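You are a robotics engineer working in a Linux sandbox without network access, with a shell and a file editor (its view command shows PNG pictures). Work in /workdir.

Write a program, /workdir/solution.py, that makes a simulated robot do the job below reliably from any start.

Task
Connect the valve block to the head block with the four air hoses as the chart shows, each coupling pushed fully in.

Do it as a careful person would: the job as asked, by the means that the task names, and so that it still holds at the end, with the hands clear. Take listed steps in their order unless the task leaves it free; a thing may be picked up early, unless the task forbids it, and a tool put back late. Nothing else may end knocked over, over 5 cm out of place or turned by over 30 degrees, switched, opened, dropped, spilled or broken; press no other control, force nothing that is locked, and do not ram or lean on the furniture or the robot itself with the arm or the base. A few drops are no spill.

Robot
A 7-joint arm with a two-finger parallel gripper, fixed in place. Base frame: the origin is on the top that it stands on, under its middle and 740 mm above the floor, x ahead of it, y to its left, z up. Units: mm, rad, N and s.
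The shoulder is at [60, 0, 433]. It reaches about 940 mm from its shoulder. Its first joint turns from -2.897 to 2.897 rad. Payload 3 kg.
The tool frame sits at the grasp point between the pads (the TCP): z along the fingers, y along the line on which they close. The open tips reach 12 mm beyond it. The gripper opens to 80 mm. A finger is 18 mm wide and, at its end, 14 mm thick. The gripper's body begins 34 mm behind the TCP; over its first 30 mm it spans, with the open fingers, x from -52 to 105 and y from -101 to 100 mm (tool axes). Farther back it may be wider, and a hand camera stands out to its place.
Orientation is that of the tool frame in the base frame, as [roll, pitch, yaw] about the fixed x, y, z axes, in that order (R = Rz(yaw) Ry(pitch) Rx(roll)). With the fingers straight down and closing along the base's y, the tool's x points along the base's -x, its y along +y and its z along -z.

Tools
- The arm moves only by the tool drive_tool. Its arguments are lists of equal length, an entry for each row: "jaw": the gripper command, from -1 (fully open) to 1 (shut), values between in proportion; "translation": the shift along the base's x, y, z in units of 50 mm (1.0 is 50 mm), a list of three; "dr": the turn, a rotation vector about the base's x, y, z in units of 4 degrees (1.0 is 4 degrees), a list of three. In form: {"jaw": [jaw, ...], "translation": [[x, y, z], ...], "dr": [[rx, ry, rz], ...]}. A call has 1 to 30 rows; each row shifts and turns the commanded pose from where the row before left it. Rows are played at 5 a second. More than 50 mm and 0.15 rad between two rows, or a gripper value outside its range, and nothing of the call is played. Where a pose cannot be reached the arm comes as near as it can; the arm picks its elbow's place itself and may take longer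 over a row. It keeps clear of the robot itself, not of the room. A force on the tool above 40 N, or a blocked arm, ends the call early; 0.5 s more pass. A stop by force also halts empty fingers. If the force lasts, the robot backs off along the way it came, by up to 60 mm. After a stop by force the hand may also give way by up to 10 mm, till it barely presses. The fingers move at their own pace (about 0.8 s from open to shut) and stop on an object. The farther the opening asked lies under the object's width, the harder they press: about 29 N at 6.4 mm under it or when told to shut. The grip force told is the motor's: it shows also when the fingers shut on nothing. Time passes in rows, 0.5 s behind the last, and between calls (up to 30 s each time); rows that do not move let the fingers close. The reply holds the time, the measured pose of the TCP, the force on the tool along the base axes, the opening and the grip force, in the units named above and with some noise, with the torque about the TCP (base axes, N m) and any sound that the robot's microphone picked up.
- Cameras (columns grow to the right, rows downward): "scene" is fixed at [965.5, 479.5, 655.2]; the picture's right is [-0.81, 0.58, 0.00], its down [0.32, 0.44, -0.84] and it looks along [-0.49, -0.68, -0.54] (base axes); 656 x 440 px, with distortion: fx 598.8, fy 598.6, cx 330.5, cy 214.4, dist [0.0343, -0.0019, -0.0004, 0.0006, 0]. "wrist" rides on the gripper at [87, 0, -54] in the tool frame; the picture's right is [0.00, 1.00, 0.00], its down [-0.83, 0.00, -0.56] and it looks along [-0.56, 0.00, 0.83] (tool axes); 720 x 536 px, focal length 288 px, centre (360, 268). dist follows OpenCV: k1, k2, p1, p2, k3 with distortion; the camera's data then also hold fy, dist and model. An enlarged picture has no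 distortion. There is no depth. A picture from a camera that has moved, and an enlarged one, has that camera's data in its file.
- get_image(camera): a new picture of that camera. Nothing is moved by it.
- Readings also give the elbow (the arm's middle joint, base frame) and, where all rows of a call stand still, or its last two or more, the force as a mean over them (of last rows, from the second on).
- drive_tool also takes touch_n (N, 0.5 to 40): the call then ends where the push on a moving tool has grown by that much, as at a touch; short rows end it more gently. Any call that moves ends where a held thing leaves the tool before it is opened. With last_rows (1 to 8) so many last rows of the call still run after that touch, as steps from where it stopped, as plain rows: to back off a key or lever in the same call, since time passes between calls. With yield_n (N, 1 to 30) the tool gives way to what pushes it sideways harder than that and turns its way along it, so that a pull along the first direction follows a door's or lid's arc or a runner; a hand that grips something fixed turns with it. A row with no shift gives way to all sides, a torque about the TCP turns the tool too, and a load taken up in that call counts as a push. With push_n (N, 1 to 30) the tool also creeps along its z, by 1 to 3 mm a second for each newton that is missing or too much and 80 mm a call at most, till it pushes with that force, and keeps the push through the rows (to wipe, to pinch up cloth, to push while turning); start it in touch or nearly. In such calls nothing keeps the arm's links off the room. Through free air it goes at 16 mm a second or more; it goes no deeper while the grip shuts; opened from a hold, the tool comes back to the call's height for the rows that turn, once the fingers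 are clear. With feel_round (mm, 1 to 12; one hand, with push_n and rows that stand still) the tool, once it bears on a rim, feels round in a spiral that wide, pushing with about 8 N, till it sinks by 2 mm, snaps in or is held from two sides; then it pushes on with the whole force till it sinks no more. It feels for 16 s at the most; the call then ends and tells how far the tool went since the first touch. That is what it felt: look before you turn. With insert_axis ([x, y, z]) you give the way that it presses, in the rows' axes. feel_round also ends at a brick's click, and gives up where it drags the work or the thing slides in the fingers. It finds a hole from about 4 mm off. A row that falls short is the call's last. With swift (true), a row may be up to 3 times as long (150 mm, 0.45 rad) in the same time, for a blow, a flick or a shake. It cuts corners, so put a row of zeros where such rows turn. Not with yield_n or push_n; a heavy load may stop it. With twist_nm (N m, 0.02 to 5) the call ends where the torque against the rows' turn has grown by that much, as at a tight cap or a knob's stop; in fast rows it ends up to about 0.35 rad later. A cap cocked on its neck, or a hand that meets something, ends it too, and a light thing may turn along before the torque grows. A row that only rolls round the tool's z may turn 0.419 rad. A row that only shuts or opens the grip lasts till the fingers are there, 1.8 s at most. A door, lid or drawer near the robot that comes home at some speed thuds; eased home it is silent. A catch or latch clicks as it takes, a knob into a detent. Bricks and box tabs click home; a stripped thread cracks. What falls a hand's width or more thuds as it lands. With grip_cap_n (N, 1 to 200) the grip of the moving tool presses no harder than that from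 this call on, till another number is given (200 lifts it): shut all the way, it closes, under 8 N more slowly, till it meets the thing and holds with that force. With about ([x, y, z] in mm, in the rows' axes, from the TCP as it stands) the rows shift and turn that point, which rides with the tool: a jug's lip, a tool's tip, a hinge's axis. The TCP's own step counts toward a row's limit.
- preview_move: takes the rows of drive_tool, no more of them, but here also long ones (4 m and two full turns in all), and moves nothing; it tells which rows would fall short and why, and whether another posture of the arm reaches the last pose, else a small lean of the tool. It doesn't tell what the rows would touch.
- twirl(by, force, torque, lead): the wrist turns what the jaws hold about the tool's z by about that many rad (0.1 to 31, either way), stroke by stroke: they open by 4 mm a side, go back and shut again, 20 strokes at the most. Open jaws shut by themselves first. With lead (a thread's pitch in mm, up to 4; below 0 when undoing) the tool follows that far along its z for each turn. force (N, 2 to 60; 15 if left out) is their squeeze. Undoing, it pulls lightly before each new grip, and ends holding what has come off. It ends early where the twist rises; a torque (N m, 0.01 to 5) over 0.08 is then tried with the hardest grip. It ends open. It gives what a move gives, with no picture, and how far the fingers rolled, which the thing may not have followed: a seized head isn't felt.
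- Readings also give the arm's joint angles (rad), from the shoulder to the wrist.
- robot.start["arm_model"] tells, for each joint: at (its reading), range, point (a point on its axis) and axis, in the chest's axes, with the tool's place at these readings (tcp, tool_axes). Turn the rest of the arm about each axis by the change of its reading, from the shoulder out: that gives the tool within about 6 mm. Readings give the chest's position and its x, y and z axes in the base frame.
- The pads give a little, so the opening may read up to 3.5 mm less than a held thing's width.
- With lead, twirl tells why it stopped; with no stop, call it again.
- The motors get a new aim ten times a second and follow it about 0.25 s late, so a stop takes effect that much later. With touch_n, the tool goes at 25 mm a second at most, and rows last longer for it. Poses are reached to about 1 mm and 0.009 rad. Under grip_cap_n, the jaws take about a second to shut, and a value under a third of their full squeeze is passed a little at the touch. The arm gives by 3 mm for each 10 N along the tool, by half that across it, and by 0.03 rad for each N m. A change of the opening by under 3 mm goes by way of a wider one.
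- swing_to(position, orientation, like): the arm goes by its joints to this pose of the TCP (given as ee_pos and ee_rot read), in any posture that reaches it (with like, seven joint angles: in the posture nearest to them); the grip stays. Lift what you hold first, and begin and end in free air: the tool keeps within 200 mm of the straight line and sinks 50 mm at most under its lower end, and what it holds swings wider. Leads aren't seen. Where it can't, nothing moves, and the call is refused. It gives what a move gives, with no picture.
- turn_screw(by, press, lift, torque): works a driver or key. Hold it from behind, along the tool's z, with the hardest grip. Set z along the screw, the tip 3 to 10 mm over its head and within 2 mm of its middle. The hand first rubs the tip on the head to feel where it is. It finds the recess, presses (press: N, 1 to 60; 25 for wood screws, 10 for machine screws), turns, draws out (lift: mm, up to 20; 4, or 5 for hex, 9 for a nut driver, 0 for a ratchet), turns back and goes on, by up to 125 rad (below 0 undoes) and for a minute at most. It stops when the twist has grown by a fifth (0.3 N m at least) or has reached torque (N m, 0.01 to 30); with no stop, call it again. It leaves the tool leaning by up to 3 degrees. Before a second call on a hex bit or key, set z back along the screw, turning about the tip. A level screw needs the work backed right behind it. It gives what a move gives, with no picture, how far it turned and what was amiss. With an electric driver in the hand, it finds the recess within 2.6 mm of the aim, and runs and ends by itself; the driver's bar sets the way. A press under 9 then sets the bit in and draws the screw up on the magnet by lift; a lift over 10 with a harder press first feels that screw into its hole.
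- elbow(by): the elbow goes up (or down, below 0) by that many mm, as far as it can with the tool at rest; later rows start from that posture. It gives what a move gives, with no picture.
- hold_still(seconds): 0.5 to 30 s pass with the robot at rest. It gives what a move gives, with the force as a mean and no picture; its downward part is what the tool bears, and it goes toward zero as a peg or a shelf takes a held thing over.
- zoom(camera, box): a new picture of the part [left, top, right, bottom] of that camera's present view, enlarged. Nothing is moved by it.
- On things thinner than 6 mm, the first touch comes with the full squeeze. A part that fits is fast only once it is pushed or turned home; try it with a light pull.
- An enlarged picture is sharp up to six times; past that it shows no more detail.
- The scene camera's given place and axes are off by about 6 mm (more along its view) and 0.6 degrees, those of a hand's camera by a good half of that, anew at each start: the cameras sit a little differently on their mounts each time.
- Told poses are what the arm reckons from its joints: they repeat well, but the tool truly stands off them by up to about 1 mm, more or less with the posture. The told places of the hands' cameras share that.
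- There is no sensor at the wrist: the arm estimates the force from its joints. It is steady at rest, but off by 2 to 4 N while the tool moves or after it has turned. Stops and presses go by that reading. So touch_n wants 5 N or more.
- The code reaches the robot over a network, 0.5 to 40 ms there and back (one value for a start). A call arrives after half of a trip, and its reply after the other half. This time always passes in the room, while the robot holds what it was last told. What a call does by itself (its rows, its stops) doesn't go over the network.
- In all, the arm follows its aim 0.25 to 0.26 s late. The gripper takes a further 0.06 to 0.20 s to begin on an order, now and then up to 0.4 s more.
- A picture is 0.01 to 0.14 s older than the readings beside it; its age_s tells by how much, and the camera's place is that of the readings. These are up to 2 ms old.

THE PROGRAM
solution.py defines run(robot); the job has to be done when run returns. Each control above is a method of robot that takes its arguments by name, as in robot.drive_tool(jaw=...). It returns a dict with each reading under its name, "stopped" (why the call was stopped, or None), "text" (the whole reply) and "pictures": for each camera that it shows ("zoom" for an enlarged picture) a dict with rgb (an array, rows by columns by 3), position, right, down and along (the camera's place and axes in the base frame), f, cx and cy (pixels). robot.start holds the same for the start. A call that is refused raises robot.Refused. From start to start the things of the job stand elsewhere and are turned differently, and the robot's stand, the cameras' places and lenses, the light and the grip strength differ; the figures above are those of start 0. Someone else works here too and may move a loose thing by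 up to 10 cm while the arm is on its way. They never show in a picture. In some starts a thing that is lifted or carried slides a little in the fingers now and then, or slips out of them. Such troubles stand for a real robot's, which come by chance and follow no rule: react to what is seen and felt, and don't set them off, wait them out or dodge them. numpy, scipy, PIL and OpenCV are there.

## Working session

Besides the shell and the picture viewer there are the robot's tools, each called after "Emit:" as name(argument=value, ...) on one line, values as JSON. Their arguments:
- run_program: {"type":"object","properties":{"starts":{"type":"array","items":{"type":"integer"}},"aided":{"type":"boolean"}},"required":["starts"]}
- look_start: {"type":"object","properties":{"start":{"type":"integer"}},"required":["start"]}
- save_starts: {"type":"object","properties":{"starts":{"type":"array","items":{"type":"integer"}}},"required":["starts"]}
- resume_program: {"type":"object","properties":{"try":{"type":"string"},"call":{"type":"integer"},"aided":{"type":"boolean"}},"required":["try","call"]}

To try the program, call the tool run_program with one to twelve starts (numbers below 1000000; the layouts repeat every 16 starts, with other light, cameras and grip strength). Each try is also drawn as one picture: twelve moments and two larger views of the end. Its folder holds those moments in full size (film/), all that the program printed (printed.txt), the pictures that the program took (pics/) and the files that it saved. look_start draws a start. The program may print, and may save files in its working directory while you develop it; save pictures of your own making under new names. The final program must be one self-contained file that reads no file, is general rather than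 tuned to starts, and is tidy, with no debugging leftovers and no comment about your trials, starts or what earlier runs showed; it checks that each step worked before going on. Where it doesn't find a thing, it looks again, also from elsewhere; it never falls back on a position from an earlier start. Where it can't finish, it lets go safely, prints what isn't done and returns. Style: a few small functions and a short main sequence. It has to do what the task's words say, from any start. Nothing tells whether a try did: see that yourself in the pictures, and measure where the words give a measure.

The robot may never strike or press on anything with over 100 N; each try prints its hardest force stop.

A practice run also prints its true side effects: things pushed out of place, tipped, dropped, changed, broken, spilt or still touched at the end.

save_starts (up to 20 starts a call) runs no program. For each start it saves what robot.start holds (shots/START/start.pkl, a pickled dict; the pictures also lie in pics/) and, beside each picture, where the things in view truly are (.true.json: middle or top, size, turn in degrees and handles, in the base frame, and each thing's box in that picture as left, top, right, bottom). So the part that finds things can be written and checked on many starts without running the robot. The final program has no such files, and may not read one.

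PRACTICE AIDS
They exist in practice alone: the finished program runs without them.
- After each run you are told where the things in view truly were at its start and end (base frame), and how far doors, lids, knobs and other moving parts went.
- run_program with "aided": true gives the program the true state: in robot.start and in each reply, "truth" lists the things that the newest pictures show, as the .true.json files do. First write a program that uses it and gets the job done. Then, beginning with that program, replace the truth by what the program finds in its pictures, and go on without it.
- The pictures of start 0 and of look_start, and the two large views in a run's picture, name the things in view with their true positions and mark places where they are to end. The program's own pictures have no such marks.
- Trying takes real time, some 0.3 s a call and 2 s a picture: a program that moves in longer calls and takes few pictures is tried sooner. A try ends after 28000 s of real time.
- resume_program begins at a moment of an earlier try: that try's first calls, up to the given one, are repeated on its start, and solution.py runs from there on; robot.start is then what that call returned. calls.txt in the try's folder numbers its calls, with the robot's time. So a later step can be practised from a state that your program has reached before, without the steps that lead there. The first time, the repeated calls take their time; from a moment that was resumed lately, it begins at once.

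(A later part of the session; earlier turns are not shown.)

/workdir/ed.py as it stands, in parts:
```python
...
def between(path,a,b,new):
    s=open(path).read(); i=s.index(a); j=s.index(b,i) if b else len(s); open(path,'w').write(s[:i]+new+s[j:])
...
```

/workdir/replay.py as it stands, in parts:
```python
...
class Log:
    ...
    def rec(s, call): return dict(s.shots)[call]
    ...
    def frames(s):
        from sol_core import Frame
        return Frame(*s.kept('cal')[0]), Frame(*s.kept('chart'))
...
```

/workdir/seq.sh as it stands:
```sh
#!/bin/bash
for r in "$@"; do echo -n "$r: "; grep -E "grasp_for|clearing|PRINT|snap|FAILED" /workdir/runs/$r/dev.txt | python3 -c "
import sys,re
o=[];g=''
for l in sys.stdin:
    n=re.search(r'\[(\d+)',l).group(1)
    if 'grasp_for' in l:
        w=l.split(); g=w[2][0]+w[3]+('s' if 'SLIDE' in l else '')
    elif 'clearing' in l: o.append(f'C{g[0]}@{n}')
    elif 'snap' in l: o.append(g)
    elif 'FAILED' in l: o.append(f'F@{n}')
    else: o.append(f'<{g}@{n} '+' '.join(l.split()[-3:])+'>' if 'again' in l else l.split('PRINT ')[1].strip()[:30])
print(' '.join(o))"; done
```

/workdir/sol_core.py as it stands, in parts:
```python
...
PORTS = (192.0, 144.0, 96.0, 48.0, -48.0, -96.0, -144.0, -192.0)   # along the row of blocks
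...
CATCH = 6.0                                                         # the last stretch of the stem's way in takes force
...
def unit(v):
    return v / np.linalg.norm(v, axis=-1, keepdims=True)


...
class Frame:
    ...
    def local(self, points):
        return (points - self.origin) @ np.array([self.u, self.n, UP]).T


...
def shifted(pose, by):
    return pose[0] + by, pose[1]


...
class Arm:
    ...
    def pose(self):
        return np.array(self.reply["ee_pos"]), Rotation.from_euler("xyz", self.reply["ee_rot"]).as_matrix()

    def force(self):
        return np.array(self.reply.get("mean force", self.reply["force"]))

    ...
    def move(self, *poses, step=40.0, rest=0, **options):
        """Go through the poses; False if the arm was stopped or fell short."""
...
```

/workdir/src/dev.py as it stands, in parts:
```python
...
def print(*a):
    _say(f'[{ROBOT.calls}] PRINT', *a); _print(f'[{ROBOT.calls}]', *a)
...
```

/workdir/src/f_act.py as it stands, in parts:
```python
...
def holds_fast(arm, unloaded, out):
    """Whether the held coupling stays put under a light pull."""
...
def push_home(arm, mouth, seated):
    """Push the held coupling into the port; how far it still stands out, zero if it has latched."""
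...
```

```bash
cd /workdir && cat src/e_plan.py; cat rep.sh dv.sh fin.py ins.py calls.py
```

```text
# ---------------------------------------------------------------- room for the hand

def box_gap(points, low, high):
    """Distance of each point from a box; below zero inside it."""
    outside = np.maximum(np.subtract(low, points), np.subtract(points, high))
    return np.linalg.norm(np.maximum(outside, 0), axis=-1) + np.minimum(outside.max(axis=-1), 0)


def hand_boxes(opening):
    """Fingers, gripper body, wrist and camera as boxes in the tool frame."""
    half = opening / 2
    parts = [(-9, 9, half + 14, -7, 12), (-10, 10, half + 21, -18, -7), (-10, 10, half + 26, -34, -18),
             (-18, 18, 92, -45, -34), (-22, 22, 101, -108, -45), (-52, -22, 17, -84, -46),
             (76, 112, 13, -83, -50), (22, 100, 13, -108, -75), (-50, 50, 50, -190, -108)]
    return [((back, -side, top), (front, side, bottom)) for back, front, side, top, bottom in parts]


@lru_cache
def hand_points(opening):
    """Points on the hand's surface, in the tool frame."""
    shells = []
    for low, high in hand_boxes(opening):
        grid = np.array(list(product(*[np.linspace(a, b, int((b - a) / 9) + 2) for a, b in zip(low, high)])))
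        shells.append(grid[box_gap(grid, low, high) > -0.1])
    return np.vstack(shells)


class Scene:
    """The blocks, the chart and the hoses as last seen, and what has been done and tried so far."""

    def __init__(self, blocks, chart):
        self.blocks, self.chart, self.pictures, self.hoses = blocks, chart, [], {}
        self.plugged, self.missed = {}, []            # colour by port; places where a grasp has failed

    def update(self, pictures):
        score, chart = match_chart(pictures[-1], self.blocks)
        self.chart = chart if score > 0.55 else self.chart
        self.pictures, sleeve = pictures, np.outer([-8, 0, 8], self.blocks.n)
        self.plugged = {port: colour for port, colour in self.plugged.items()
                        if self.shows(colour, seat(self.blocks, port) + sleeve) > 0.1}
        self.hoses = {colour: find_hose(pictures, colour, self.anchors(colour), self.is_open_space) for colour in HUES}

    def shows(self, colour, points):
        """The share of these points that have this colour in the pictures."""
        return np.mean([sample(picture.mask(colour), picture.project(points[None])) for picture in self.pictures])

    def covers(self, upper, lower):
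        """Whether the first hose lies over the second."""
        line = self.hoses[upper].line
        crossing = line[cKDTree(self.hoses[lower].line[:, :2]).query(line[:, :2])[0] < 3.5]
        return len(crossing) > 0 and self.shows(upper, crossing) > self.shows(lower, crossing)

    def anchors(self, colour):
        """The couplings of this colour that are plugged in."""
        return [Piece(seat(self.blocks, port), -self.blocks.n, SLEEVE_RADIUS)
                for port, name in self.plugged.items() if name == colour]

    def is_open_space(self, points):
        u, n, _ = self.chart.local(points).T
        return ((abs(u) > 215) | (n > -5)) & (distance(points, self.blocks.origin) < 650)

    def chart_gap(self, pose):
        foot, right, down = chart_face(self.chart, 0, 0)
        points = (pose[0] + hand_points(26) @ pose[1].T - foot) @ np.array([right, -down, np.cross(down, right)]).T
        return box_gap(points, (-210, 0, -200), (210, 300, 0)).min()

    def is_clear(self, pose, opening=26, margin=0, more_ports=()):
        """Whether the hand is clear of the table, the chart, the blocks and the plugged couplings."""
        points = pose[0] + hand_points(opening) @ pose[1].T
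        on_blocks = self.blocks.local(points[points[:, 2] < BLOCK_TOP + 5])
        solids = [((-220, -BLOCK_FACE, 0), (220, BLOCK_FACE, BLOCK_TOP - 1)), ((-240, -BLOCK_FACE, 0), (240, BLOCK_FACE, 36))]
        solids += [((PORTS[port] - 7, 0, 0), (PORTS[port] + 7, 60, PORT_HEIGHT + 7)) for port in (*self.plugged, *more_ports)]
        return (points[:, 2].min() > 0 and self.chart_gap(pose) > 8
                and all(np.all(box_gap(on_blocks, *solid) > margin) for solid in solids))

    def has_room(self, pose, opening):
        """Whether the hand is clear on its way down to this pose, and of the robot's plate too."""
        points = pose[0] + hand_points(opening) @ pose[1].T
        return (box_gap(points, (-200, -130, 70), (150, 130, 100)).min() > 5
                and self.is_clear(pose, opening, 1.5) and self.is_clear(backed(pose, 30), opening, 1.5))

    def spares_hoses(self, pose, opening, colour, own_reach=70):
        """Whether the hand touches no hose, but for the part of the given one that is near the fingers."""
        for name, hose in self.hoses.items():
            cores = [sleeve.middle + s * sleeve.axis for sleeve in hose.sleeves for s in range(-16, 21, 4)]
            for points, radius in ((hose.line, HOSE_RADIUS), (np.reshape(cores, (-1, 3)), SLEEVE_RADIUS)):
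                reach = distance(points, pose[0])
                points = (points[(reach < 160) & ((reach > own_reach) | (name != colour))] - pose[0]) @ pose[1]
                if len(points) and any(box_gap(points, *box).min() < radius + 1 for box in hand_boxes(opening)):
                    return False
        return True


# ---------------------------------------------------------------- choosing grasps and ways

Grasp = namedtuple("Grasp", "pose opening held landing", defaults=[None])   # held: the piece in the tool frame
REAR_HOLD = Piece(np.array([11.8, 0, 10.8]), unit(np.array([1, 0, 0.123])), SLEEVE_RADIUS)   # leaves most room to lean


def in_tool(piece, pose):
    return Piece((piece.middle - pose[0]) @ pose[1] * [1, 0, 1], unit(piece.axis @ pose[1] * [1, 0, 1]), piece.radius)


def in_room(held, pose):
    return Piece(pose[0] + pose[1] @ held.middle, pose[1] @ held.axis, held.radius)


def gateway(scene, pose, other):
    """The lowest pose over this one from which the way to the other keeps well off the chart."""
    for height in range(0, 200, 25):
        above = outward(shifted(pose, height * UP)) if height else pose
        way = [between(above, end, share) for end in (pose, other) for share in np.arange(0, 0.5, 0.05)]
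        if all(scene.chart_gap(step) > 20 for step in way):
            break
    return above


def route(arm, scene, pose):
    """The poses that lead to this one over the blocks, round the robot and clear of the chart."""
    start, end = gateway(scene, arm.aim, pose), gateway(scene, pose, arm.aim)
    halfway = shifted(between(start, end, 0.5), abs(start[0][2] - end[0][2]) / 2 * UP)
    if cramp(halfway) or not arm.reaches(start, halfway, end):
        halfway = outward(halfway)
    return start, halfway, end, pose


def grasps_on(scene, piece):
    """The ways to take a piece between the fingers that have not failed before, plainest first."""
    rated, skews = [], (0, -18, 18) if piece.radius > HOSE_RADIUS else (0, -20, 20, -45, 45)
    for flip, skew, pitch, back, above, play in product((0, 180), skews, (0, 7, 18, 30, -10),
                                                        (5, 13, 0), (3, 6.3, 9.3), (11, 5)):
        axes = attitude(bearing(piece.axis) + (flip + skew) * DEG, pitch * DEG)
        position = piece.middle - back * piece.axis + above * across(piece.axis)[1]
        position[2] = max(position[2], abs(axes[2]) @ [9, 0, 12] + 1 + piece.radius / 7)
        held = in_tool(piece, (position, axes))
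        width = (2 * piece.radius + 18 * np.sin(abs(skew) * DEG)) / np.cos(skew * DEG)
        cost = flip / 4 + 2 * abs(skew) + abs(pitch) + abs(back - 5) + above ** 2 / 4 - 2 * play + cramp((position, axes)) / 2
        if position[2] - piece.middle[2] < 10.6 and all(distance(position, p) > 7 for p in scene.missed):
            rated.append((cost, Grasp((position, axes), round(width + play), held)))
    return [grasp for _, grasp in sorted(rated, key=lambda pair: pair[0])]


def free_grasps(scene, colour, piece):
    """The grasps that the hand can come straight down into."""
    return (grasp for grasp in grasps_on(scene, piece)
            if scene.spares_hoses(grasp.pose, grasp.opening, colour) and scene.has_room(grasp.pose, grasp.opening))


def sliding_grasps(scene, colour, sleeve):
    """Grasps that land astride the hose and slide along it to the sleeve, parting it from its neighbours."""
    landings = [landing for _, handle in handles(scene.hoses[colour], sleeve.middle, 140)
                for landing in free_grasps(scene, colour, handle._replace(middle=handle.middle * [1, 1, 0] + 5 * UP))]
    for grasp in grasps_on(scene, sleeve._replace(middle=np.minimum(sleeve.middle, [np.inf, np.inf, 11]))):
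        alike = [landing for landing in landings if np.trace(landing.pose[1].T @ grasp.pose[1]) > 2.7]
        if alike and sleeve.middle[2] < 22 and scene.has_room(grasp.pose, grasp.opening):
            yield grasp._replace(landing=alike[0])


def first_in_reach(arm, grasps):
    tried = []
    for grasp in grasps:
        if not any(np.allclose(grasp.pose[1], axes) for axes in tried):
            landing = (grasp.landing or grasp).pose
            if arm.reaches(backed(landing, 55), landing, grasp.pose):
                return grasp
            tried.append(grasp.pose[1])
    return None


def way_in(blocks, port, held, lean):
    """The tool's poses over the port, near it, at its mouth and fully in it.

    The hand leans away from the robot; where it leans far, the coupling slants a little that way too.
    """
    up = np.cos(lean) * UP + np.sin(lean) * blocks.u
    out = unit(blocks.n + np.clip(lean - 33 * DEG, 0, max(0, held.axis[2])) * up)
    axes = Rotation.align_vectors([-out, up], [held.axis, -across(held.axis)[1]], [1e6, 1])[0].as_matrix()
    seated = port_place(blocks, port) + SLEEVE_HALF * out - axes @ held.middle
    near = seated + STAND_OFF * out + (12 + 37 * np.sin(lean)) * up
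    over = near + (CARRY_HEIGHT - near[2]) / up[2] * up
    return [(position, axes) for position in (over, near, seated + (STEM + 3 - 2 * np.sin(lean)) * out, seated)]


def least_lean(arm, scene, port, held):
    """The smallest lean with which the arm reaches into this port, else the greatest that has room."""
    least = 0
    for lean in np.array([*range(0, 36, 6), *range(35, 46)]) * DEG:
        way = way_in(scene.blocks, port, held, lean)
        if scene.is_clear(way[-1]):
            least = lean
            if (lean > 10 * DEG or not cramp(way[-1])) and arm.reaches(*[shifted(pose, -3 * scene.blocks.u) for pose in way]):
                break
    return least


def grasp_for_port(arm, scene, colour, sleeve, port, lean):
    """A grasp that also suits the port and brings the hose round without a twist, if there is one."""
    def suits(grasp):
        (middle, axis, _), (*_, mouth, seated) = grasp.held, way_in(scene.blocks, port, grasp.held, lean)
        if (unwound(*grasp.pose)[6] - unwound(*seated)[6]) * np.sign(PORTS[port]) < -120 * DEG:
            return False
        if lean > 30 * DEG:
            return distance(middle, REAR_HOLD.middle) < 1.2 and distance(axis, REAR_HOLD.axis) < 0.09
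        return middle[2] < 10.3 and scene.is_clear(mouth, margin=1.5) and scene.is_clear(seated, margin=1.5)

    grasps = chain(free_grasps(scene, colour, sleeve), sliding_grasps(scene, colour, sleeve))
    return first_in_reach(arm, filter(suits, grasps))


def hoisted(blocks, anchor, port, axes):
    """The pose high over a hose's plugged end that lifts all of the hose to the front of the blocks."""
    side = np.sign(PORTS[port])
    place = anchor.middle + 130 * side * blocks.u + 60 * blocks.n + 240 * UP
    return outward((place, turned(axes, side * 45 * DEG)))


def open_places(scene, colour, axis):
    """The places where the hand has room to take a coupling that points this way, and how much room."""
    def is_open(place):
        pose = (place + 6.3 * UP, attitude(bearing(axis)))
        return (270 < distance(place, SHOULDER) < 760 and scene.blocks.local(place)[1] < 115
                and scene.spares_hoses(pose, 26, colour, np.inf) and scene.has_room(pose, 26))

    u, n = raster(360, 200, 10)
    places = scene.blocks.at(u[..., None], n[..., None], SLEEVE_RADIUS)
    room = 10 * cv2.distanceTransform(np.uint8(np.apply_along_axis(is_open, 2, places)), cv2.DIST_L2, 3)
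    return places[room > 0], room[room > 0]


def clearing_move(arm, scene, colour, end, port):
    """A grasp on the hose, a lift, a pose and a height to let go at that lay its hemmed-in end in the open.

    A hose that is plugged in at its other end is laid across the blocks, or it would spring off the table.
    """
    hose, blocks, anchors = scene.hoses[colour], scene.blocks, scene.anchors(colour)
    way = unit(np.sign(PORTS[port]) * blocks.u - 0.7 * len(anchors) * blocks.n)
    places, room = open_places(scene, colour, way)
    for length, handle in handles(hose, end, 400):
        grasp = first_in_reach(arm, free_grasps(scene, colour, handle))
        if not grasp:
            continue
        axis = in_room(grasp.held, grasp.pose).axis
        turn = np.clip(angle_between(axis, way), -90 * DEG, 90 * DEG)
        shifts = (places - length * turned(axis, turn) - handle.middle) * [1, 1, 0]
        cost = abs(distance(shifts, 0) - 40) + abs(shifts @ blocks.n) * length / 100 - 5 * np.minimum(room, 30)
        for anchor in anchors:
            tether = min(lengths_along(hose.line, anchor.middle)[distance(hose.line, handle.middle).argmin()], 480 - length)
            taut = distance(handle.middle + shifts, anchor.middle + 70 * blocks.n) > tether - 115
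            cost[taut | (blocks.local(places)[:, 1] > 0)] = np.inf
        for shift in shifts[np.argsort(cost)[:np.isfinite(cost).sum()]]:
            target = (grasp.pose[0] + shift, turned(grasp.pose[1], turn))
            if abs(unwound(*target)[6] - unwound(*grasp.pose)[6]) < 2 and scene.has_room(target, 27):
                astride = np.any(blocks.local(hose.line)[:, 1] * blocks.local(target[0])[1] < 0)
                return grasp, 35 + length / 3, target, BLOCK_TOP if astride else 16
    scene.missed.clear()
    raise Setback(f"there is no room to take the {colour} hose")


#!/bin/bash
cd /workdir; R=$(ls runs | grep ^$1); ./seq.sh $R; python3 fin.py $R; grep -HE "its limit|thud|pop|left the tool" runs/$1*/dev.txt | grep -v PRINT | sed 's/runs.//; s/.dev.txt: */ /' | cut -c1-110
#!/bin/bash
# dv.sh run from to
awk -v a=$2 -v b=$3 '{match($0,/\[[0-9]+/); n=substr($0,RSTART+1,RLENGTH-1)+0; if(n>=a&&n<=b) print}' /workdir/runs/$1/dev.txt | sed 's/  */ /g; s/ drive_tool\]/]/; s/grasp_for_port/grasp/; s/look_closely/close/; s/measure_hold/hold/; s/look_over/over/; s/\[ /[/g' | cut -c1-${4:-190}
import sys
from sol_core import *
from replay import Log
for run in sys.argv[1:]:
    L=Log(run); b=L.frames()[0]; T={}
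    for k in L.calls[-4:]:
        for t in L.rec(k).get('truth',[]):
            if 'coupling' in t['name']:
                l=b.local(np.array(t['centre'])); T[int(round(l[0]/48))]=f"{t['name'][0]}{l[1]:.1f}"
    print(run,' '.join(T[k] for k in sorted(T,reverse=True)))
import sys, pickle, numpy as np, re
from sol_core import *
from replay import Log
for run in sys.argv[2:]:
    L=Log(run); b=L.frames()[0]; calls={c:(n,k,r) for c,n,k,r in L.log if k is not None}; holds=L.kept('hold',True); n_ok=0
    for c,(n,k,r) in calls.items():
        if 'feel_round' in k:
            hc,(col,h0,h1,pose)=[h for h in holds if h[0]<c][-1]
            P=lambda r:(np.array(r['ee_pos']),Rotation.from_euler('xyz',r['ee_rot']).as_matrix())
            s=in_room(Piece(*h1),P(r)); q=b.local(s.middle); port=int(np.argmin(abs(q[0]-np.array(PORTS))))
            snap='snap' in r['text']; n_ok+=snap
            if snap and sys.argv[1]!='all': continue
            T=[t for t in calls[hc][2].get('truth',[]) if t['name']==col+' coupling']; e=''
            if T:
                t=min(T,key=lambda t:distance(pose[0],t['centre'])); m=in_room(Piece(*h1),pose); e=f"err {b.local(m.middle+m.axis-t['centre']+b.origin).round(1)} p{np.arcsin(m.axis[2])/DEG:.0f}/{t['tilt']-90} yaw {(t['yaw']-b.angle/DEG+90)%180-90:.0f}"
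            went=re.findall(r'touch: (\[.*?\])',r['text'])
            print(run[9:],c,col[0],port,'snap' if snap else (r['stopped'] or '')[17:45],f"hold {h1[0][::2].round(1)} {np.arctan2(h1[1][2],h1[1][0])/DEG:.0f}",'end',(q-[PORTS[port],35,26]).round(1),*went,'gave %.1f'%((np.array(calls[c+1][2]['ee_pos'])-r['ee_pos'])@b.n),e)
    print(run,n_ok,'snaps')
import sys, pickle, numpy as np
from scipy.spatial.transform import Rotation as R
log=pickle.load(open(f'/workdir/runs/{sys.argv[1]}/log.pkl','rb'))
for c,n,k,r in log:
    if k is not None and int(sys.argv[2])<=c<=int(sys.argv[3]):
        if n=='preview_move': print(c,n,r['text'][:200]); continue
        if 'ee_pos' not in r or n in('zoom','get_image'): print(c,n); continue
        e=R.from_euler('xyz',r['ee_rot']).as_matrix()@np.diag([1,-1,-1]); e=R.from_matrix(e).as_euler('ZXY',degrees=True).round()*[1,1,-1]
        print(c,n[:5],len(k.get('jaw',[])),{a:b for a,b in k.items() if a not in('jaw','translation','dr','insert_axis')} or '',r['time'],r['ee_pos'],e,'F',r.get('mean force',r['force']),'w',r['grip_width'],np.round(r['joint angles'],2) if len(sys.argv)>4 else '')
```

```bash
cd /workdir && ./rep.sh 032; cat replay.py; cat > push.py <<'EOF'
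import sys, pickle, numpy as np, re
from sol_core import *
from replay import Log
for run in sys.argv[1:]:
    L=Log(run); b=L.frames()[0]; calls={c:(n,k,r) for c,n,k,r in L.log if k is not None}
    for c,(n,k,r) in calls.items():
        if k.get('touch_n')==25:
            n0=b.local(np.array(r['ee_pos'])); port=int(np.argmin(abs(n0[0]-np.array(PORTS))))
            f0=np.array(calls[c-1][2].get('mean force',calls[c-1][2]['force']))
            s=f"{run[4:]} {c} p{port} {'snap' if 'snap' in r['text'] else '----'} {'T' if r['stopped'] else ' '}"
            for d in range(0,6):
                rr=calls[c+d][2]
                if 'ee_pos' not in rr or rr['grip_width']>20: break
                s+=f" | {b.local(np.array(rr['ee_pos']))[1]-n0[1]:.1f} F{(np.array(rr.get('mean force',rr['force']))-f0)@b.n:.0f}"
            # next truth
            for d in range(1,30):
                if c+d in calls and calls[c+d][0]=='get_image':
                    T=[b.local(np.array(t['centre'])) for t in calls[c+d][2].get('truth',[]) if 'coupling' in t['name']]
                    T=[t for t in T if abs(t[0]-PORTS[port])<5 and abs(t[2]-26)<3]
                    if T: s+=f'  => {T[0][1]:.1f}'; break
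            print(s)
EOF
python3 push.py $(ls runs | grep ^032)
```

```text
032_start35: Cy@44 Cy@69 y7 y2 r6s r0 <b4@269 the blue hose> g5 g3 b4 b1 All four hoses are connected.
032_start38: r6 r0s g5s g3 b4 b1 Cy@281 y7 <y2@353 the measured one> y2 All four hoses are connected.
032_start41: Cy@47 y7 y2 Cg@154 r6 r0 g5 g3 Cb@336 Cb@364 b4 b1 All four hoses are connected.
032_start42: y7 y2s r6 r0s g5 g3 Cb@275 Cb@305 b4 b1 All four hoses are connected.
032_start44: r6s Cr@83 r0 y7 y2 g5 g3 b4 b1 All four hoses are connected.
032_start45: F@92 <y7@95 not latched yet> y7 y2 Cr@174 r6 r0 Cg@278 g5 g3 b4 b1 All four hoses are connected.
032_start46: <r6@38 the red hose> <r6@61 the red hose> <r6@88 its way down> <r6@102 the red hose> r0s Cr@158 <r6s@191 its way down> <r6s@215 its way down> g5 g3 b4 b1 Cy@377 y7 y2 r6 All four hoses are connected.
032_start47: Cy@47 y7 y2s r6 r0 g5 g3 b4 b1 All four hoses are connected.
032_start35 r34.8 b34.1 y36.3 g35.6 b34.2 g34.3 r35.7 y35.0
032_start38 r34.1 b35.1 y34.1 g34.1 b34.2 g34.2 r35.2 y34.3
032_start41 r35.0 b35.5 y34.6 g35.2 b34.8 g33.9 r33.7 y33.6
032_start42 r34.1 b36.1 y35.1 g35.0 b34.0 g34.0 r34.0 y33.9
032_start44 r34.1 b34.0 y33.9 g34.7 b34.5 g33.3 r33.2 y33.1
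032_start45 r34.1 b34.1 y34.2 g34.3 b34.4 g34.5 r34.6 y34.7
032_start46 r33.3 b33.3 y33.2 g33.2 b33.1 g33.1 r33.0 y33.0
032_start47 r34.6 b35.2 y34.5 g34.4 b34.3 g34.2 r35.5 y34.0
032_start38 [353 drive_tool] stopped in row 4: the held thing left the tool
import pickle, glob, numpy as np
from PIL import Image
class Log:
    def __init__(s, run):
        s.dir = f'/workdir/runs/{run}'; s.log = pickle.load(open(s.dir + '/log.pkl', 'rb'))
        files = sorted(f for f in glob.glob(s.dir + '/pics/*.png') if '/000_' not in f)
        s.shots = [(c, r) for c, n, k, r in s.log if k is not None and 'shot' in r]
        files = files[len(files) - len(s.shots):]
        s.files = dict(zip([c for c, r in s.shots], files)); s.calls = [c for c, r in s.shots]
    def kept(s, key, all=False):
        v = [(c, r) for c, n, k, r in s.log if n == key]
        return v if all else v[-1][1]
    def rec(s, call): return dict(s.shots)[call]
    def shot(s, call): return dict(s.rec(call)['shot'], rgb=np.array(Image.open(s.files[call]).convert('RGB')))
    def pic(s, call):
        from sol_core import Picture
        return Picture(s.shot(call), s.kept('cal')[1], s.kept('gains'))
    def frames(s):
        from sol_core import Frame
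        return Frame(*s.kept('cal')[0]), Frame(*s.kept('chart'))
    def couplings(s, call, colour): return [t for t in s.rec(call).get('truth', []) if t['name'] == colour + ' coupling']
start35 121 p7 snap   | 0.0 F21 | 0.4 F-6 | 0.4 F6  => 35.0
start35 161 p2 snap   | 0.0 F21 | -0.0 F1 | -0.0 F-2 | 1.8 F-5 | 1.8 F11  => 36.3
start35 204 p6 snap T | 0.0 F26 | 0.0 F-1 | 0.7 F-6 | 0.8 F10  => 35.0
start35 245 p0 snap   | 0.0 F18 | -0.0 F-1 | 0.1 F-6 | -0.0 F5  => 34.8
start35 302 p5 snap   | 0.0 F19 | 0.1 F-4 | 0.1 F-10 | 0.1 F3  => 34.3
start35 338 p3 snap   | 0.0 F21 | 0.0 F-1 | 0.0 F-4 | 0.9 F-7 | 0.8 F7  => 35.6
start35 376 p4 snap   | 0.0 F22 | 0.1 F-4 | 0.4 F-8 | 0.4 F4  => 34.2
start35 415 p1 snap   | 0.0 F14 | -0.0 F-6 | 0.1 F-0  => 34.1
start38 60 p6 snap   | 0.0 F20 | 0.0 F-5 | 0.9 F-9 | 0.7 F9  => 35.2
start38 101 p0 snap   | 0.0 F18 | 0.1 F-3 | 0.2 F-7 | 0.1 F4  => 34.1
start38 141 p5 snap   | 0.0 F20 | -0.0 F-1 | 0.1 F-6 | 0.1 F8  => 34.2
start38 180 p3 snap   | 0.0 F22 | 0.1 F2 | 0.1 F-5 | 0.2 F-7 | 0.1 F6  => 34.1
start38 218 p4 snap   | 0.0 F18 | 0.1 F-2 | 0.1 F-8 | 0.1 F5  => 34.2
start38 257 p1 snap   | 0.0 F18 | 0.0 F-1 | 0.1 F-4 | 0.5 F-9 | 0.4 F5  => 35.1
start38 324 p7 snap   | 0.0 F20 | 0.1 F-7 | 0.0 F4  => 34.3
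start38 388 p2 snap   | 0.0 F19 | 0.0 F-2 | 0.0 F-7 | 0.0 F6  => 34.1
start41 100 p7 snap T | 0.0 F-1 | 0.2 F-10 | 0.1 F4  => 33.6
start41 137 p2 snap   | 0.0 F19 | 0.1 F-6 | 0.1 F2  => 34.6
start41 201 p6 snap   | 0.0 F19 | 0.1 F-7 | 0.1 F4  => 33.7
start41 242 p0 snap   | 0.0 F18 | 0.0 F-4 | 0.1 F-8 | 0.1 F2  => 35.0
start41 278 p5 snap   | 0.0 F24 | 0.1 F-7 | 0.0 F5  => 33.9
start41 319 p3 snap   | 0.0 F20 | 0.1 F-1 | 0.1 F-5 | 0.1 F7  => 35.2
start41 407 p4 snap T | 0.0 F3 | 0.1 F-2 | 0.5 F-8 | 0.4 F7  => 34.8
start41 447 p1 snap   | 0.0 F18 | 0.0 F-0 | 0.1 F-4 | 0.3 F-6 | 0.3 F7  => 35.5
start42 60 p7 snap T | 0.0 F2 | 0.1 F-5 | 0.1 F7  => 33.9
start42 102 p2 snap   | 0.0 F19 | 0.1 F-3 | 0.5 F-8 | 0.5 F4  => 35.1
start42 138 p6 snap T | 0.0 F-1 | 0.0 F-6 | -0.0 F2  => 34.0
start42 181 p0 snap   | 0.0 F20 | 0.1 F-1 | 0.1 F-4 | 0.3 F-8 | 0.2 F6  => 34.1
start42 219 p5 snap   | 0.0 F21 | 0.1 F-10 | 0.1 F-1  => 34.0
start42 256 p3 snap   | 0.0 F22 | 0.0 F-1 | 0.1 F-4 | 0.5 F-8 | 0.5 F8  => 35.0
start42 347 p4 snap   | 0.0 F21 | 0.1 F-6 | 0.1 F4  => 34.0
start42 384 p1 snap T | 0.0 F4 | 0.1 F-2 | 0.1 F-5 | 1.9 F-7 | 1.9 F9  => 36.1
start44 63 p6 snap T | 0.0 F-0 | 0.0 F-5 | -0.0 F4  => 33.2
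start44 125 p0 snap   | 0.0 F15 | 0.1 F-3 | 0.1 F-7 | 0.1 F2  => 34.1
start44 161 p7 snap   | 0.0 F17 | 0.1 F-11 | 0.1 F3  => 33.1
start44 200 p2 snap   | 0.0 F18 | 0.1 F-4 | 0.2 F-6 | 0.1 F4  => 33.9
start44 237 p5 snap   | 0.0 F18 | 0.1 F-8 | 0.1 F5  => 33.3
start44 275 p3 snap   | 0.0 F20 | 0.0 F-4 | 0.3 F-8 | 0.3 F6  => 34.7
start44 312 p4 snap   | 0.0 F18 | 0.1 F-4 | 0.8 F-8 | 0.8 F3  => 34.5
start44 350 p1 snap   | 0.0 F15 | 0.1 F-3 | 0.1 F-8 | 0.1 F1  => 34.0
start45 91 p7 ---- T | 0.0 F-1 | 0.0 F9  => 39.7
start45 116 p7 snap T | 0.0 F2 | 0.1 F-4 | 1.8 F-7 | 0.1 F11  => 34.7
start45 156 p2 snap   | 0.0 F21 | -0.0 F-4 | 0.2 F-7 | 0.1 F4  => 34.2
start45 221 p6 snap T | 0.0 F3 | -0.0 F-2 | 0.3 F-8 | 0.2 F9  => 34.6
start45 261 p0 snap   | 0.0 F17 | 0.0 F-3 | 0.0 F-7 | 0.0 F2  => 34.1
start45 325 p5 snap T | 0.0 F0 | 0.0 F-7 | 0.0 F6  => 34.5
start45 364 p3 snap   | 0.0 F24 | 0.1 F-1 | 0.1 F-6 | 0.1 F7  => 34.3
start45 401 p4 snap T | 0.0 F2 | 0.2 F-7 | 0.2 F6  => 34.4
start45 440 p1 snap   | 0.0 F20 | 0.0 F-2 | 0.0 F-4 | 0.2 F-8 | 0.2 F6  => 34.1
start46 140 p0 snap   | 0.0 F22 | 0.0 F2 | 0.0 F-2 | 0.3 F-5 | 0.3 F8  => 33.3
start46 247 p5 snap   | 0.0 F16 | 0.1 F-9 | 0.1 F1  => 33.1
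start46 284 p3 snap   | 0.0 F16 | 0.1 F-4 | 0.2 F-6 | 0.2 F3  => 33.2
start46 323 p4 snap T | 0.0 F1 | 0.1 F-3 | 0.1 F-9 | 0.1 F4  => 33.1
start46 361 p1 snap   | 0.0 F14 | 0.1 F-6 | 0.0 F2  => 33.3
start46 421 p7 snap T | 0.0 F1 | 0.0 F-6 | 0.0 F6  => 33.0
start46 458 p2 snap   | 0.0 F19 | -0.2 F2 | -0.2 F-3 | -0.2 F-5 | -0.2 F9  => 33.2
start46 497 p6 snap T | 0.0 F2 | 0.1 F-4 | 0.5 F-8 | 0.4 F7  => 33.0
start47 99 p7 snap   | 0.0 F23 | 0.1 F-8 | -0.0 F8  => 34.0
start47 142 p2 snap   | 0.0 F19 | 0.0 F-3 | 0.1 F-7 | 0.1 F3  => 34.5
start47 180 p6 snap T | 0.0 F3 | 0.4 F-4 | 2.1 F-6 | 1.6 F12  => 35.5
start47 220 p0 snap   | 0.0 F14 | 0.0 F-5 | 0.1 F-7 | 0.1 F3  => 34.6
start47 260 p5 snap   | 0.0 F19 | 0.0 F-6 | -0.1 F4  => 34.2
start47 298 p3 snap   | 0.0 F18 | 0.0 F-3 | 0.1 F-6 | 0.1 F5  => 34.4
start47 334 p4 snap   | 0.0 F19 | 0.1 F-9 | 0.1 F0  => 34.3
start47 372 p1 snap   | 0.0 F16 | 0.1 F-5 | 0.1 F-9 | 0.1 F1  => 35.2
```

```bash
cd /workdir && python3 - <<'EOF'
from ed import *
between(F,'def push_home','def plug_in','''def push_home(arm, mouth, seated):
    """Push the held coupling into the port; how far it still stands out, zero if it has latched."""
    unloaded, out = arm.force(), unit(mouth[0] - seated[0])
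    off_line = np.cross(out, np.cross(arm.aim[0] - seated[0], out))
    arm.move(shifted(seated, off_line / 4 - 9 * out), step=1.5, rest=2, touch_n=25)
    reached = arm.pose()
    standing_out = (reached[0] - seated[0]) @ out
    if "snap" in arm.reply["text"] or standing_out < 1:
        standing_out = 0 if holds_fast(arm, unloaded, out) else CATCH
        arm.move(shifted(reached, -8 * out), step=3, rest=2)     # the pull has taken up the latch's play
    arm.move(shifted(reached, -2 * out), step=4)
    return standing_out


''')
EOF
grep -n "def push_home" -A16 src/f_act.py | tail -6; cat ed.py; python3 - <<'EOF'
import sys; sys.path.insert(0,'/workdir')
from replay import Log
L=Log('032_start41')
for t in L.rec(L.calls[-2])['truth']: print(t)
EOF
```

```text
82-    return standing_out
83-
84-
85-def plug_in(arm, scene, colour, held, port):
86-    """Bring the held coupling before the port, measure how it is held and push it in; how far it stands out."""
87-    lean = least_lean(arm, scene, port, held)
def sub(path, old, new):
    s=open(path).read(); assert s.count(old)==1,(path,old,s.count(old)); open(path,'w').write(s.replace(old,new))
def between(path,a,b,new):
    s=open(path).read(); i=s.index(a); j=s.index(b,i) if b else len(s); open(path,'w').write(s[:i]+new+s[j:])
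A,B,C,D,E,F,DEV=['/workdir/src/'+n for n in('a_base.py','b_arm.py','c_survey.py','d_hoses.py','e_plan.py','f_act.py','dev.py')]
{'name': 'red hose', 'centre': [280.0, 367.0, 13.0], 'corners': [[191.0, 250.0, 13.0], [223.0, 182.0, 26.0], [460.0, 419.0, 26.0], [379.0, 464.0, 13.0]], 'top_z': 26.0}
{'name': 'red coupling', 'centre': [477.0, 402.0, 26.0], 'size': [16.0, 16.0, 52.0], 'yaw': 46.0, 'tilt': 90, 'foot_top_z': [18.0, 34.0]}
{'name': 'red coupling', 'centre': [240.0, 165.0, 26.0], 'size': [16.0, 16.0, 52.0], 'yaw': -135.0, 'tilt': 90, 'foot_top_z': [15.0, 37.0]}
{'name': 'blue hose', 'centre': [289.0, 382.0, 18.0], 'corners': [[217.0, 377.0, 17.0], [290.0, 250.0, 26.0], [426.0, 385.0, 25.0], [324.0, 449.0, 13.0]], 'top_z': 26.0}
{'name': 'blue coupling', 'centre': [443.0, 369.0, 26.0], 'size': [16.0, 16.0, 52.0], 'yaw': 46.0, 'tilt': 91, 'foot_top_z': [16.0, 36.0]}
{'name': 'blue coupling', 'centre': [307.0, 233.0, 26.0], 'size': [16.0, 16.0, 52.0], 'yaw': -135.0, 'tilt': 90, 'foot_top_z': [18.0, 34.0]}
{'name': 'yellow hose', 'centre': [230.0, 313.0, 12.0], 'corners': [[149.0, 228.0, 12.0], [189.0, 148.0, 26.0], [392.0, 351.0, 26.0], [292.0, 400.0, 11.0]], 'top_z': 26.0}
{'name': 'yellow coupling', 'centre': [409.0, 334.0, 26.0], 'size': [16.0, 16.0, 52.0], 'yaw': 45.0, 'tilt': 90, 'foot_top_z': [16.0, 37.0]}
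{'name': 'yellow coupling', 'centre': [206.0, 131.0, 26.0], 'size': [16.0, 16.0, 52.0], 'yaw': -136.0, 'tilt': 91, 'foot_top_z': [14.0, 37.0]}
{'name': 'green hose', 'centre': [247.0, 329.0, 17.0], 'corners': [[186.0, 340.0, 10.0], [257.0, 216.0, 26.0], [358.0, 317.0, 26.0], [273.0, 390.0, 17.0]], 'top_z': 26.0}
{'name': 'green coupling', 'centre': [375.0, 301.0, 26.0], 'size': [16.0, 16.0, 52.0], 'yaw': 46.0, 'tilt': 91, 'foot_top_z': [15.0, 37.0]}
{'name': 'green coupling', 'centre': [274.0, 199.0, 26.0], 'size': [16.0, 16.0, 52.0], 'yaw': -135.0, 'tilt': 90, 'foot_top_z': [18.0, 34.0]}
{'name': 'hose chart', 'centre': [642.0, 7.0, 133.0], 'size': [420.0, 193.0, 265.0], 'yaw': -136.0, 'tilt': 0, 'foot_top_z': [0.0, 265.0]}
```

```bash
cd /workdir && ./dv.sh 032_start46 0 250 | head -70; ls runs/032_start46 runs/032_start46/film
```

```text
[15] fit_ports: [479.4 -86.2] -0.05 [1.2 -3.1 2.5] [-0.07 -0.01 0.18]
[26] least_lean: 6 6
[27] least_lean: 7 12
[38] over: r 244,-105,10 h342 p4, -288,-41,9 h183 p4 | y -171,-58,10 h168 p4, 323,-59,9 h0 p0 | g 211,-135,9 h3 p-0, -215,-145,10 h180 p4 | b 192,-202,9 h0 p0, -276,-192,9 h177 p4 chart [25.
[38] grasp: red 6 none
[38] PRINT Trying again: there is no room to take the red hose
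[51] over: r 245,-106,8 h339 p0, -285,-41,10 h180 p8 | y -171,-57,8 h168 p0, 324,-59,8 h0 p0 | g 212,-135,9 h3 p4, -215,-145,9 h180 p4 | b 191,-200,12 h0 p4, -277,-192,9 h177 p4 chart [25. -
[52] grasp: red 6 [-12. 9.6] 178.4 open 34
[58] close: -282,-41,10 h182 p3 q0.65 err [0.4 0.9 0.9] -1 tilt 94
[61] grasp: red 6 none
[61] PRINT Trying again: there is no room to take the red hose
[76] over: r 244,-105,8 h339 p0, -287,-41,10 h183 p8 | y -171,-57,10 h168 p4, 324,-59,8 h3 p-0 | g 212,-135,9 h3 p4, -215,-144,10 h180 p4 | b -277,-192,8 h180 p0, 192,-201,10 h0 p4 chart [25
[77] grasp: red 6 [-12. 9.6] 178.4 open 34
[83] close: -282,-42,10 h182 p3 q0.68 err [0.1 0.4 1.4] -1 tilt 94
[84] grasp: red 6 [11.8 6.3] 3.5 open 34
 [88] REACH: row 8 (row 8: the arm would meet the robot's body; short by 6.0 mm and 0.0 rad)
[88] PRINT Trying again: the hand met something on its way down
[102] over: r 244,-105,9 h342 p4, -285,-40,12 h180 p8 | y 324,-59,8 h0 p0, -171,-58,9 h168 p4 | g 212,-135,9 h3 p4, -217,-145,9 h180 p4 | b -277,-192,9 h177 p4, 193,-203,8 h0 p0 chart [25. -
[102] grasp: red 6 none
[102] PRINT Trying again: there is no room to take the red hose
[115] over: r 244,-105,8 h342 p0, -287,-41,9 h183 p4 | y 324,-60,8 h0 p0, -172,-57,8 h168 p0 | g 213,-135,10 h3 p4, -215,-145,9 h180 p4 | b -275,-191,10 h177 p4, 192,-201,10 h0 p4 chart [24.
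[116] grasp: red 0 [5. 6.1] -0.0 open 27 SLIDE 45
[121] close: 243,-106,9 h341 p1 q0.89 err [-0.3 -0.2 0.7] 1 tilt 91
[122] grasp: red 0 [5.1 5.4] -1.4 open 27 SLIDE 44
[135] hold: [5.3 5.8] -1.4 q1.25 truth [6.1 -0.1 6.1] tilt 90
 [140] heard: snap
[157] over: r -222,-42,8 h177 p0 | y 324,-60,8 h0 p0, -172,-59,9 h171 p4 | g 212,-136,10 h0 p0, -215,-145,10 h180 p4 | b 191,-202,9 h357 p-4, -276,-192,9 h177 p4 chart [25. -257.]
[157] grasp: red 6 none
[158] clearing_move: [-120. -55. 24.] lift 65 to [267. -50. 24.]
 [166] stopped in row 6: touch
 [169] stopped in row 1: touch
[179] over: r 26,-61,9 h147 p0 | y -165,-59,9 h174 p4, 330,-58,9 h6 p0 | g 212,-136,9 h0 p0, -216,-145,9 h180 p4 | b -273,-190,12 h177 p4, 193,-203,8 h0 p0 chart [25. -257.]
[180] grasp: red 6 [4.8 5.1] -0.0 open 34 SLIDE 52
[185] close: 26,-61,9 h150 p-2 q0.97 err [-0.4 1.1 0.7] 1 tilt 89
[186] grasp: red 6 [4.9 5.4] 1.5 open 27 SLIDE 55
 [191] stopped in row 10: touch
[191] PRINT Trying again: the hand met something on its way down
[204] over: r 19,-62,8 h144 p0 | y -169,-59,8 h174 p0, 328,-58,9 h9 p4 | g 213,-136,8 h0 p0, -216,-145,9 h180 p4 | b -278,-192,9 h177 p4, 191,-202,9 h0 p4 chart [25. -257.]
[205] grasp: red 6 [5. 5.9] -0.0 open 27 SLIDE 51
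[210] close: 19,-62,9 h146 p-2 q1.02 err [-1.2 1. 0.9] 2 tilt 88
[211] grasp: red 6 [4.9 5.2] 1.7 open 27 SLIDE 51
 [215] stopped in row 10: touch
[215] PRINT Trying again: the hand met something on its way down
 [217] stopped in row 1: touch
[227] over: r 11,-65,8 h141 p0 | y 321,-58,9 h12 p-0, -172,-58,9 h171 p4 | g 212,-136,9 h0 p0, -216,-145,9 h180 p4 | b 191,-201,9 h0 p0, -275,-191,10 h177 p4 chart [25. -257.]
[228] grasp: green 5 [5.2 5.1] -4.0 open 27
[233] close: -214,-145,8 h181 p-0 q0.92 err [-0.7 0.9 0.3] 0 tilt 90
[234] grasp: green 5 [5. 5.9] 0.3 open 27
[244] hold: [4.5 5.7] -0.4 q1.18 truth [5.8 -0.6 5.5] tilt 91
 [247] heard: snap
runs/032_start46:
calls.txt
dev.txt
film
film.png
log.pkl
pics
printed.txt
solution.py

runs/032_start46/film:
00_0s.png
01_31s.png
02_70s.png
03_106s.png
04_145s.png
05_202s.png
06_275s.png
07_355s.png
08_439s.png
09_545s.png
10_720s.png
11_868s.png
```

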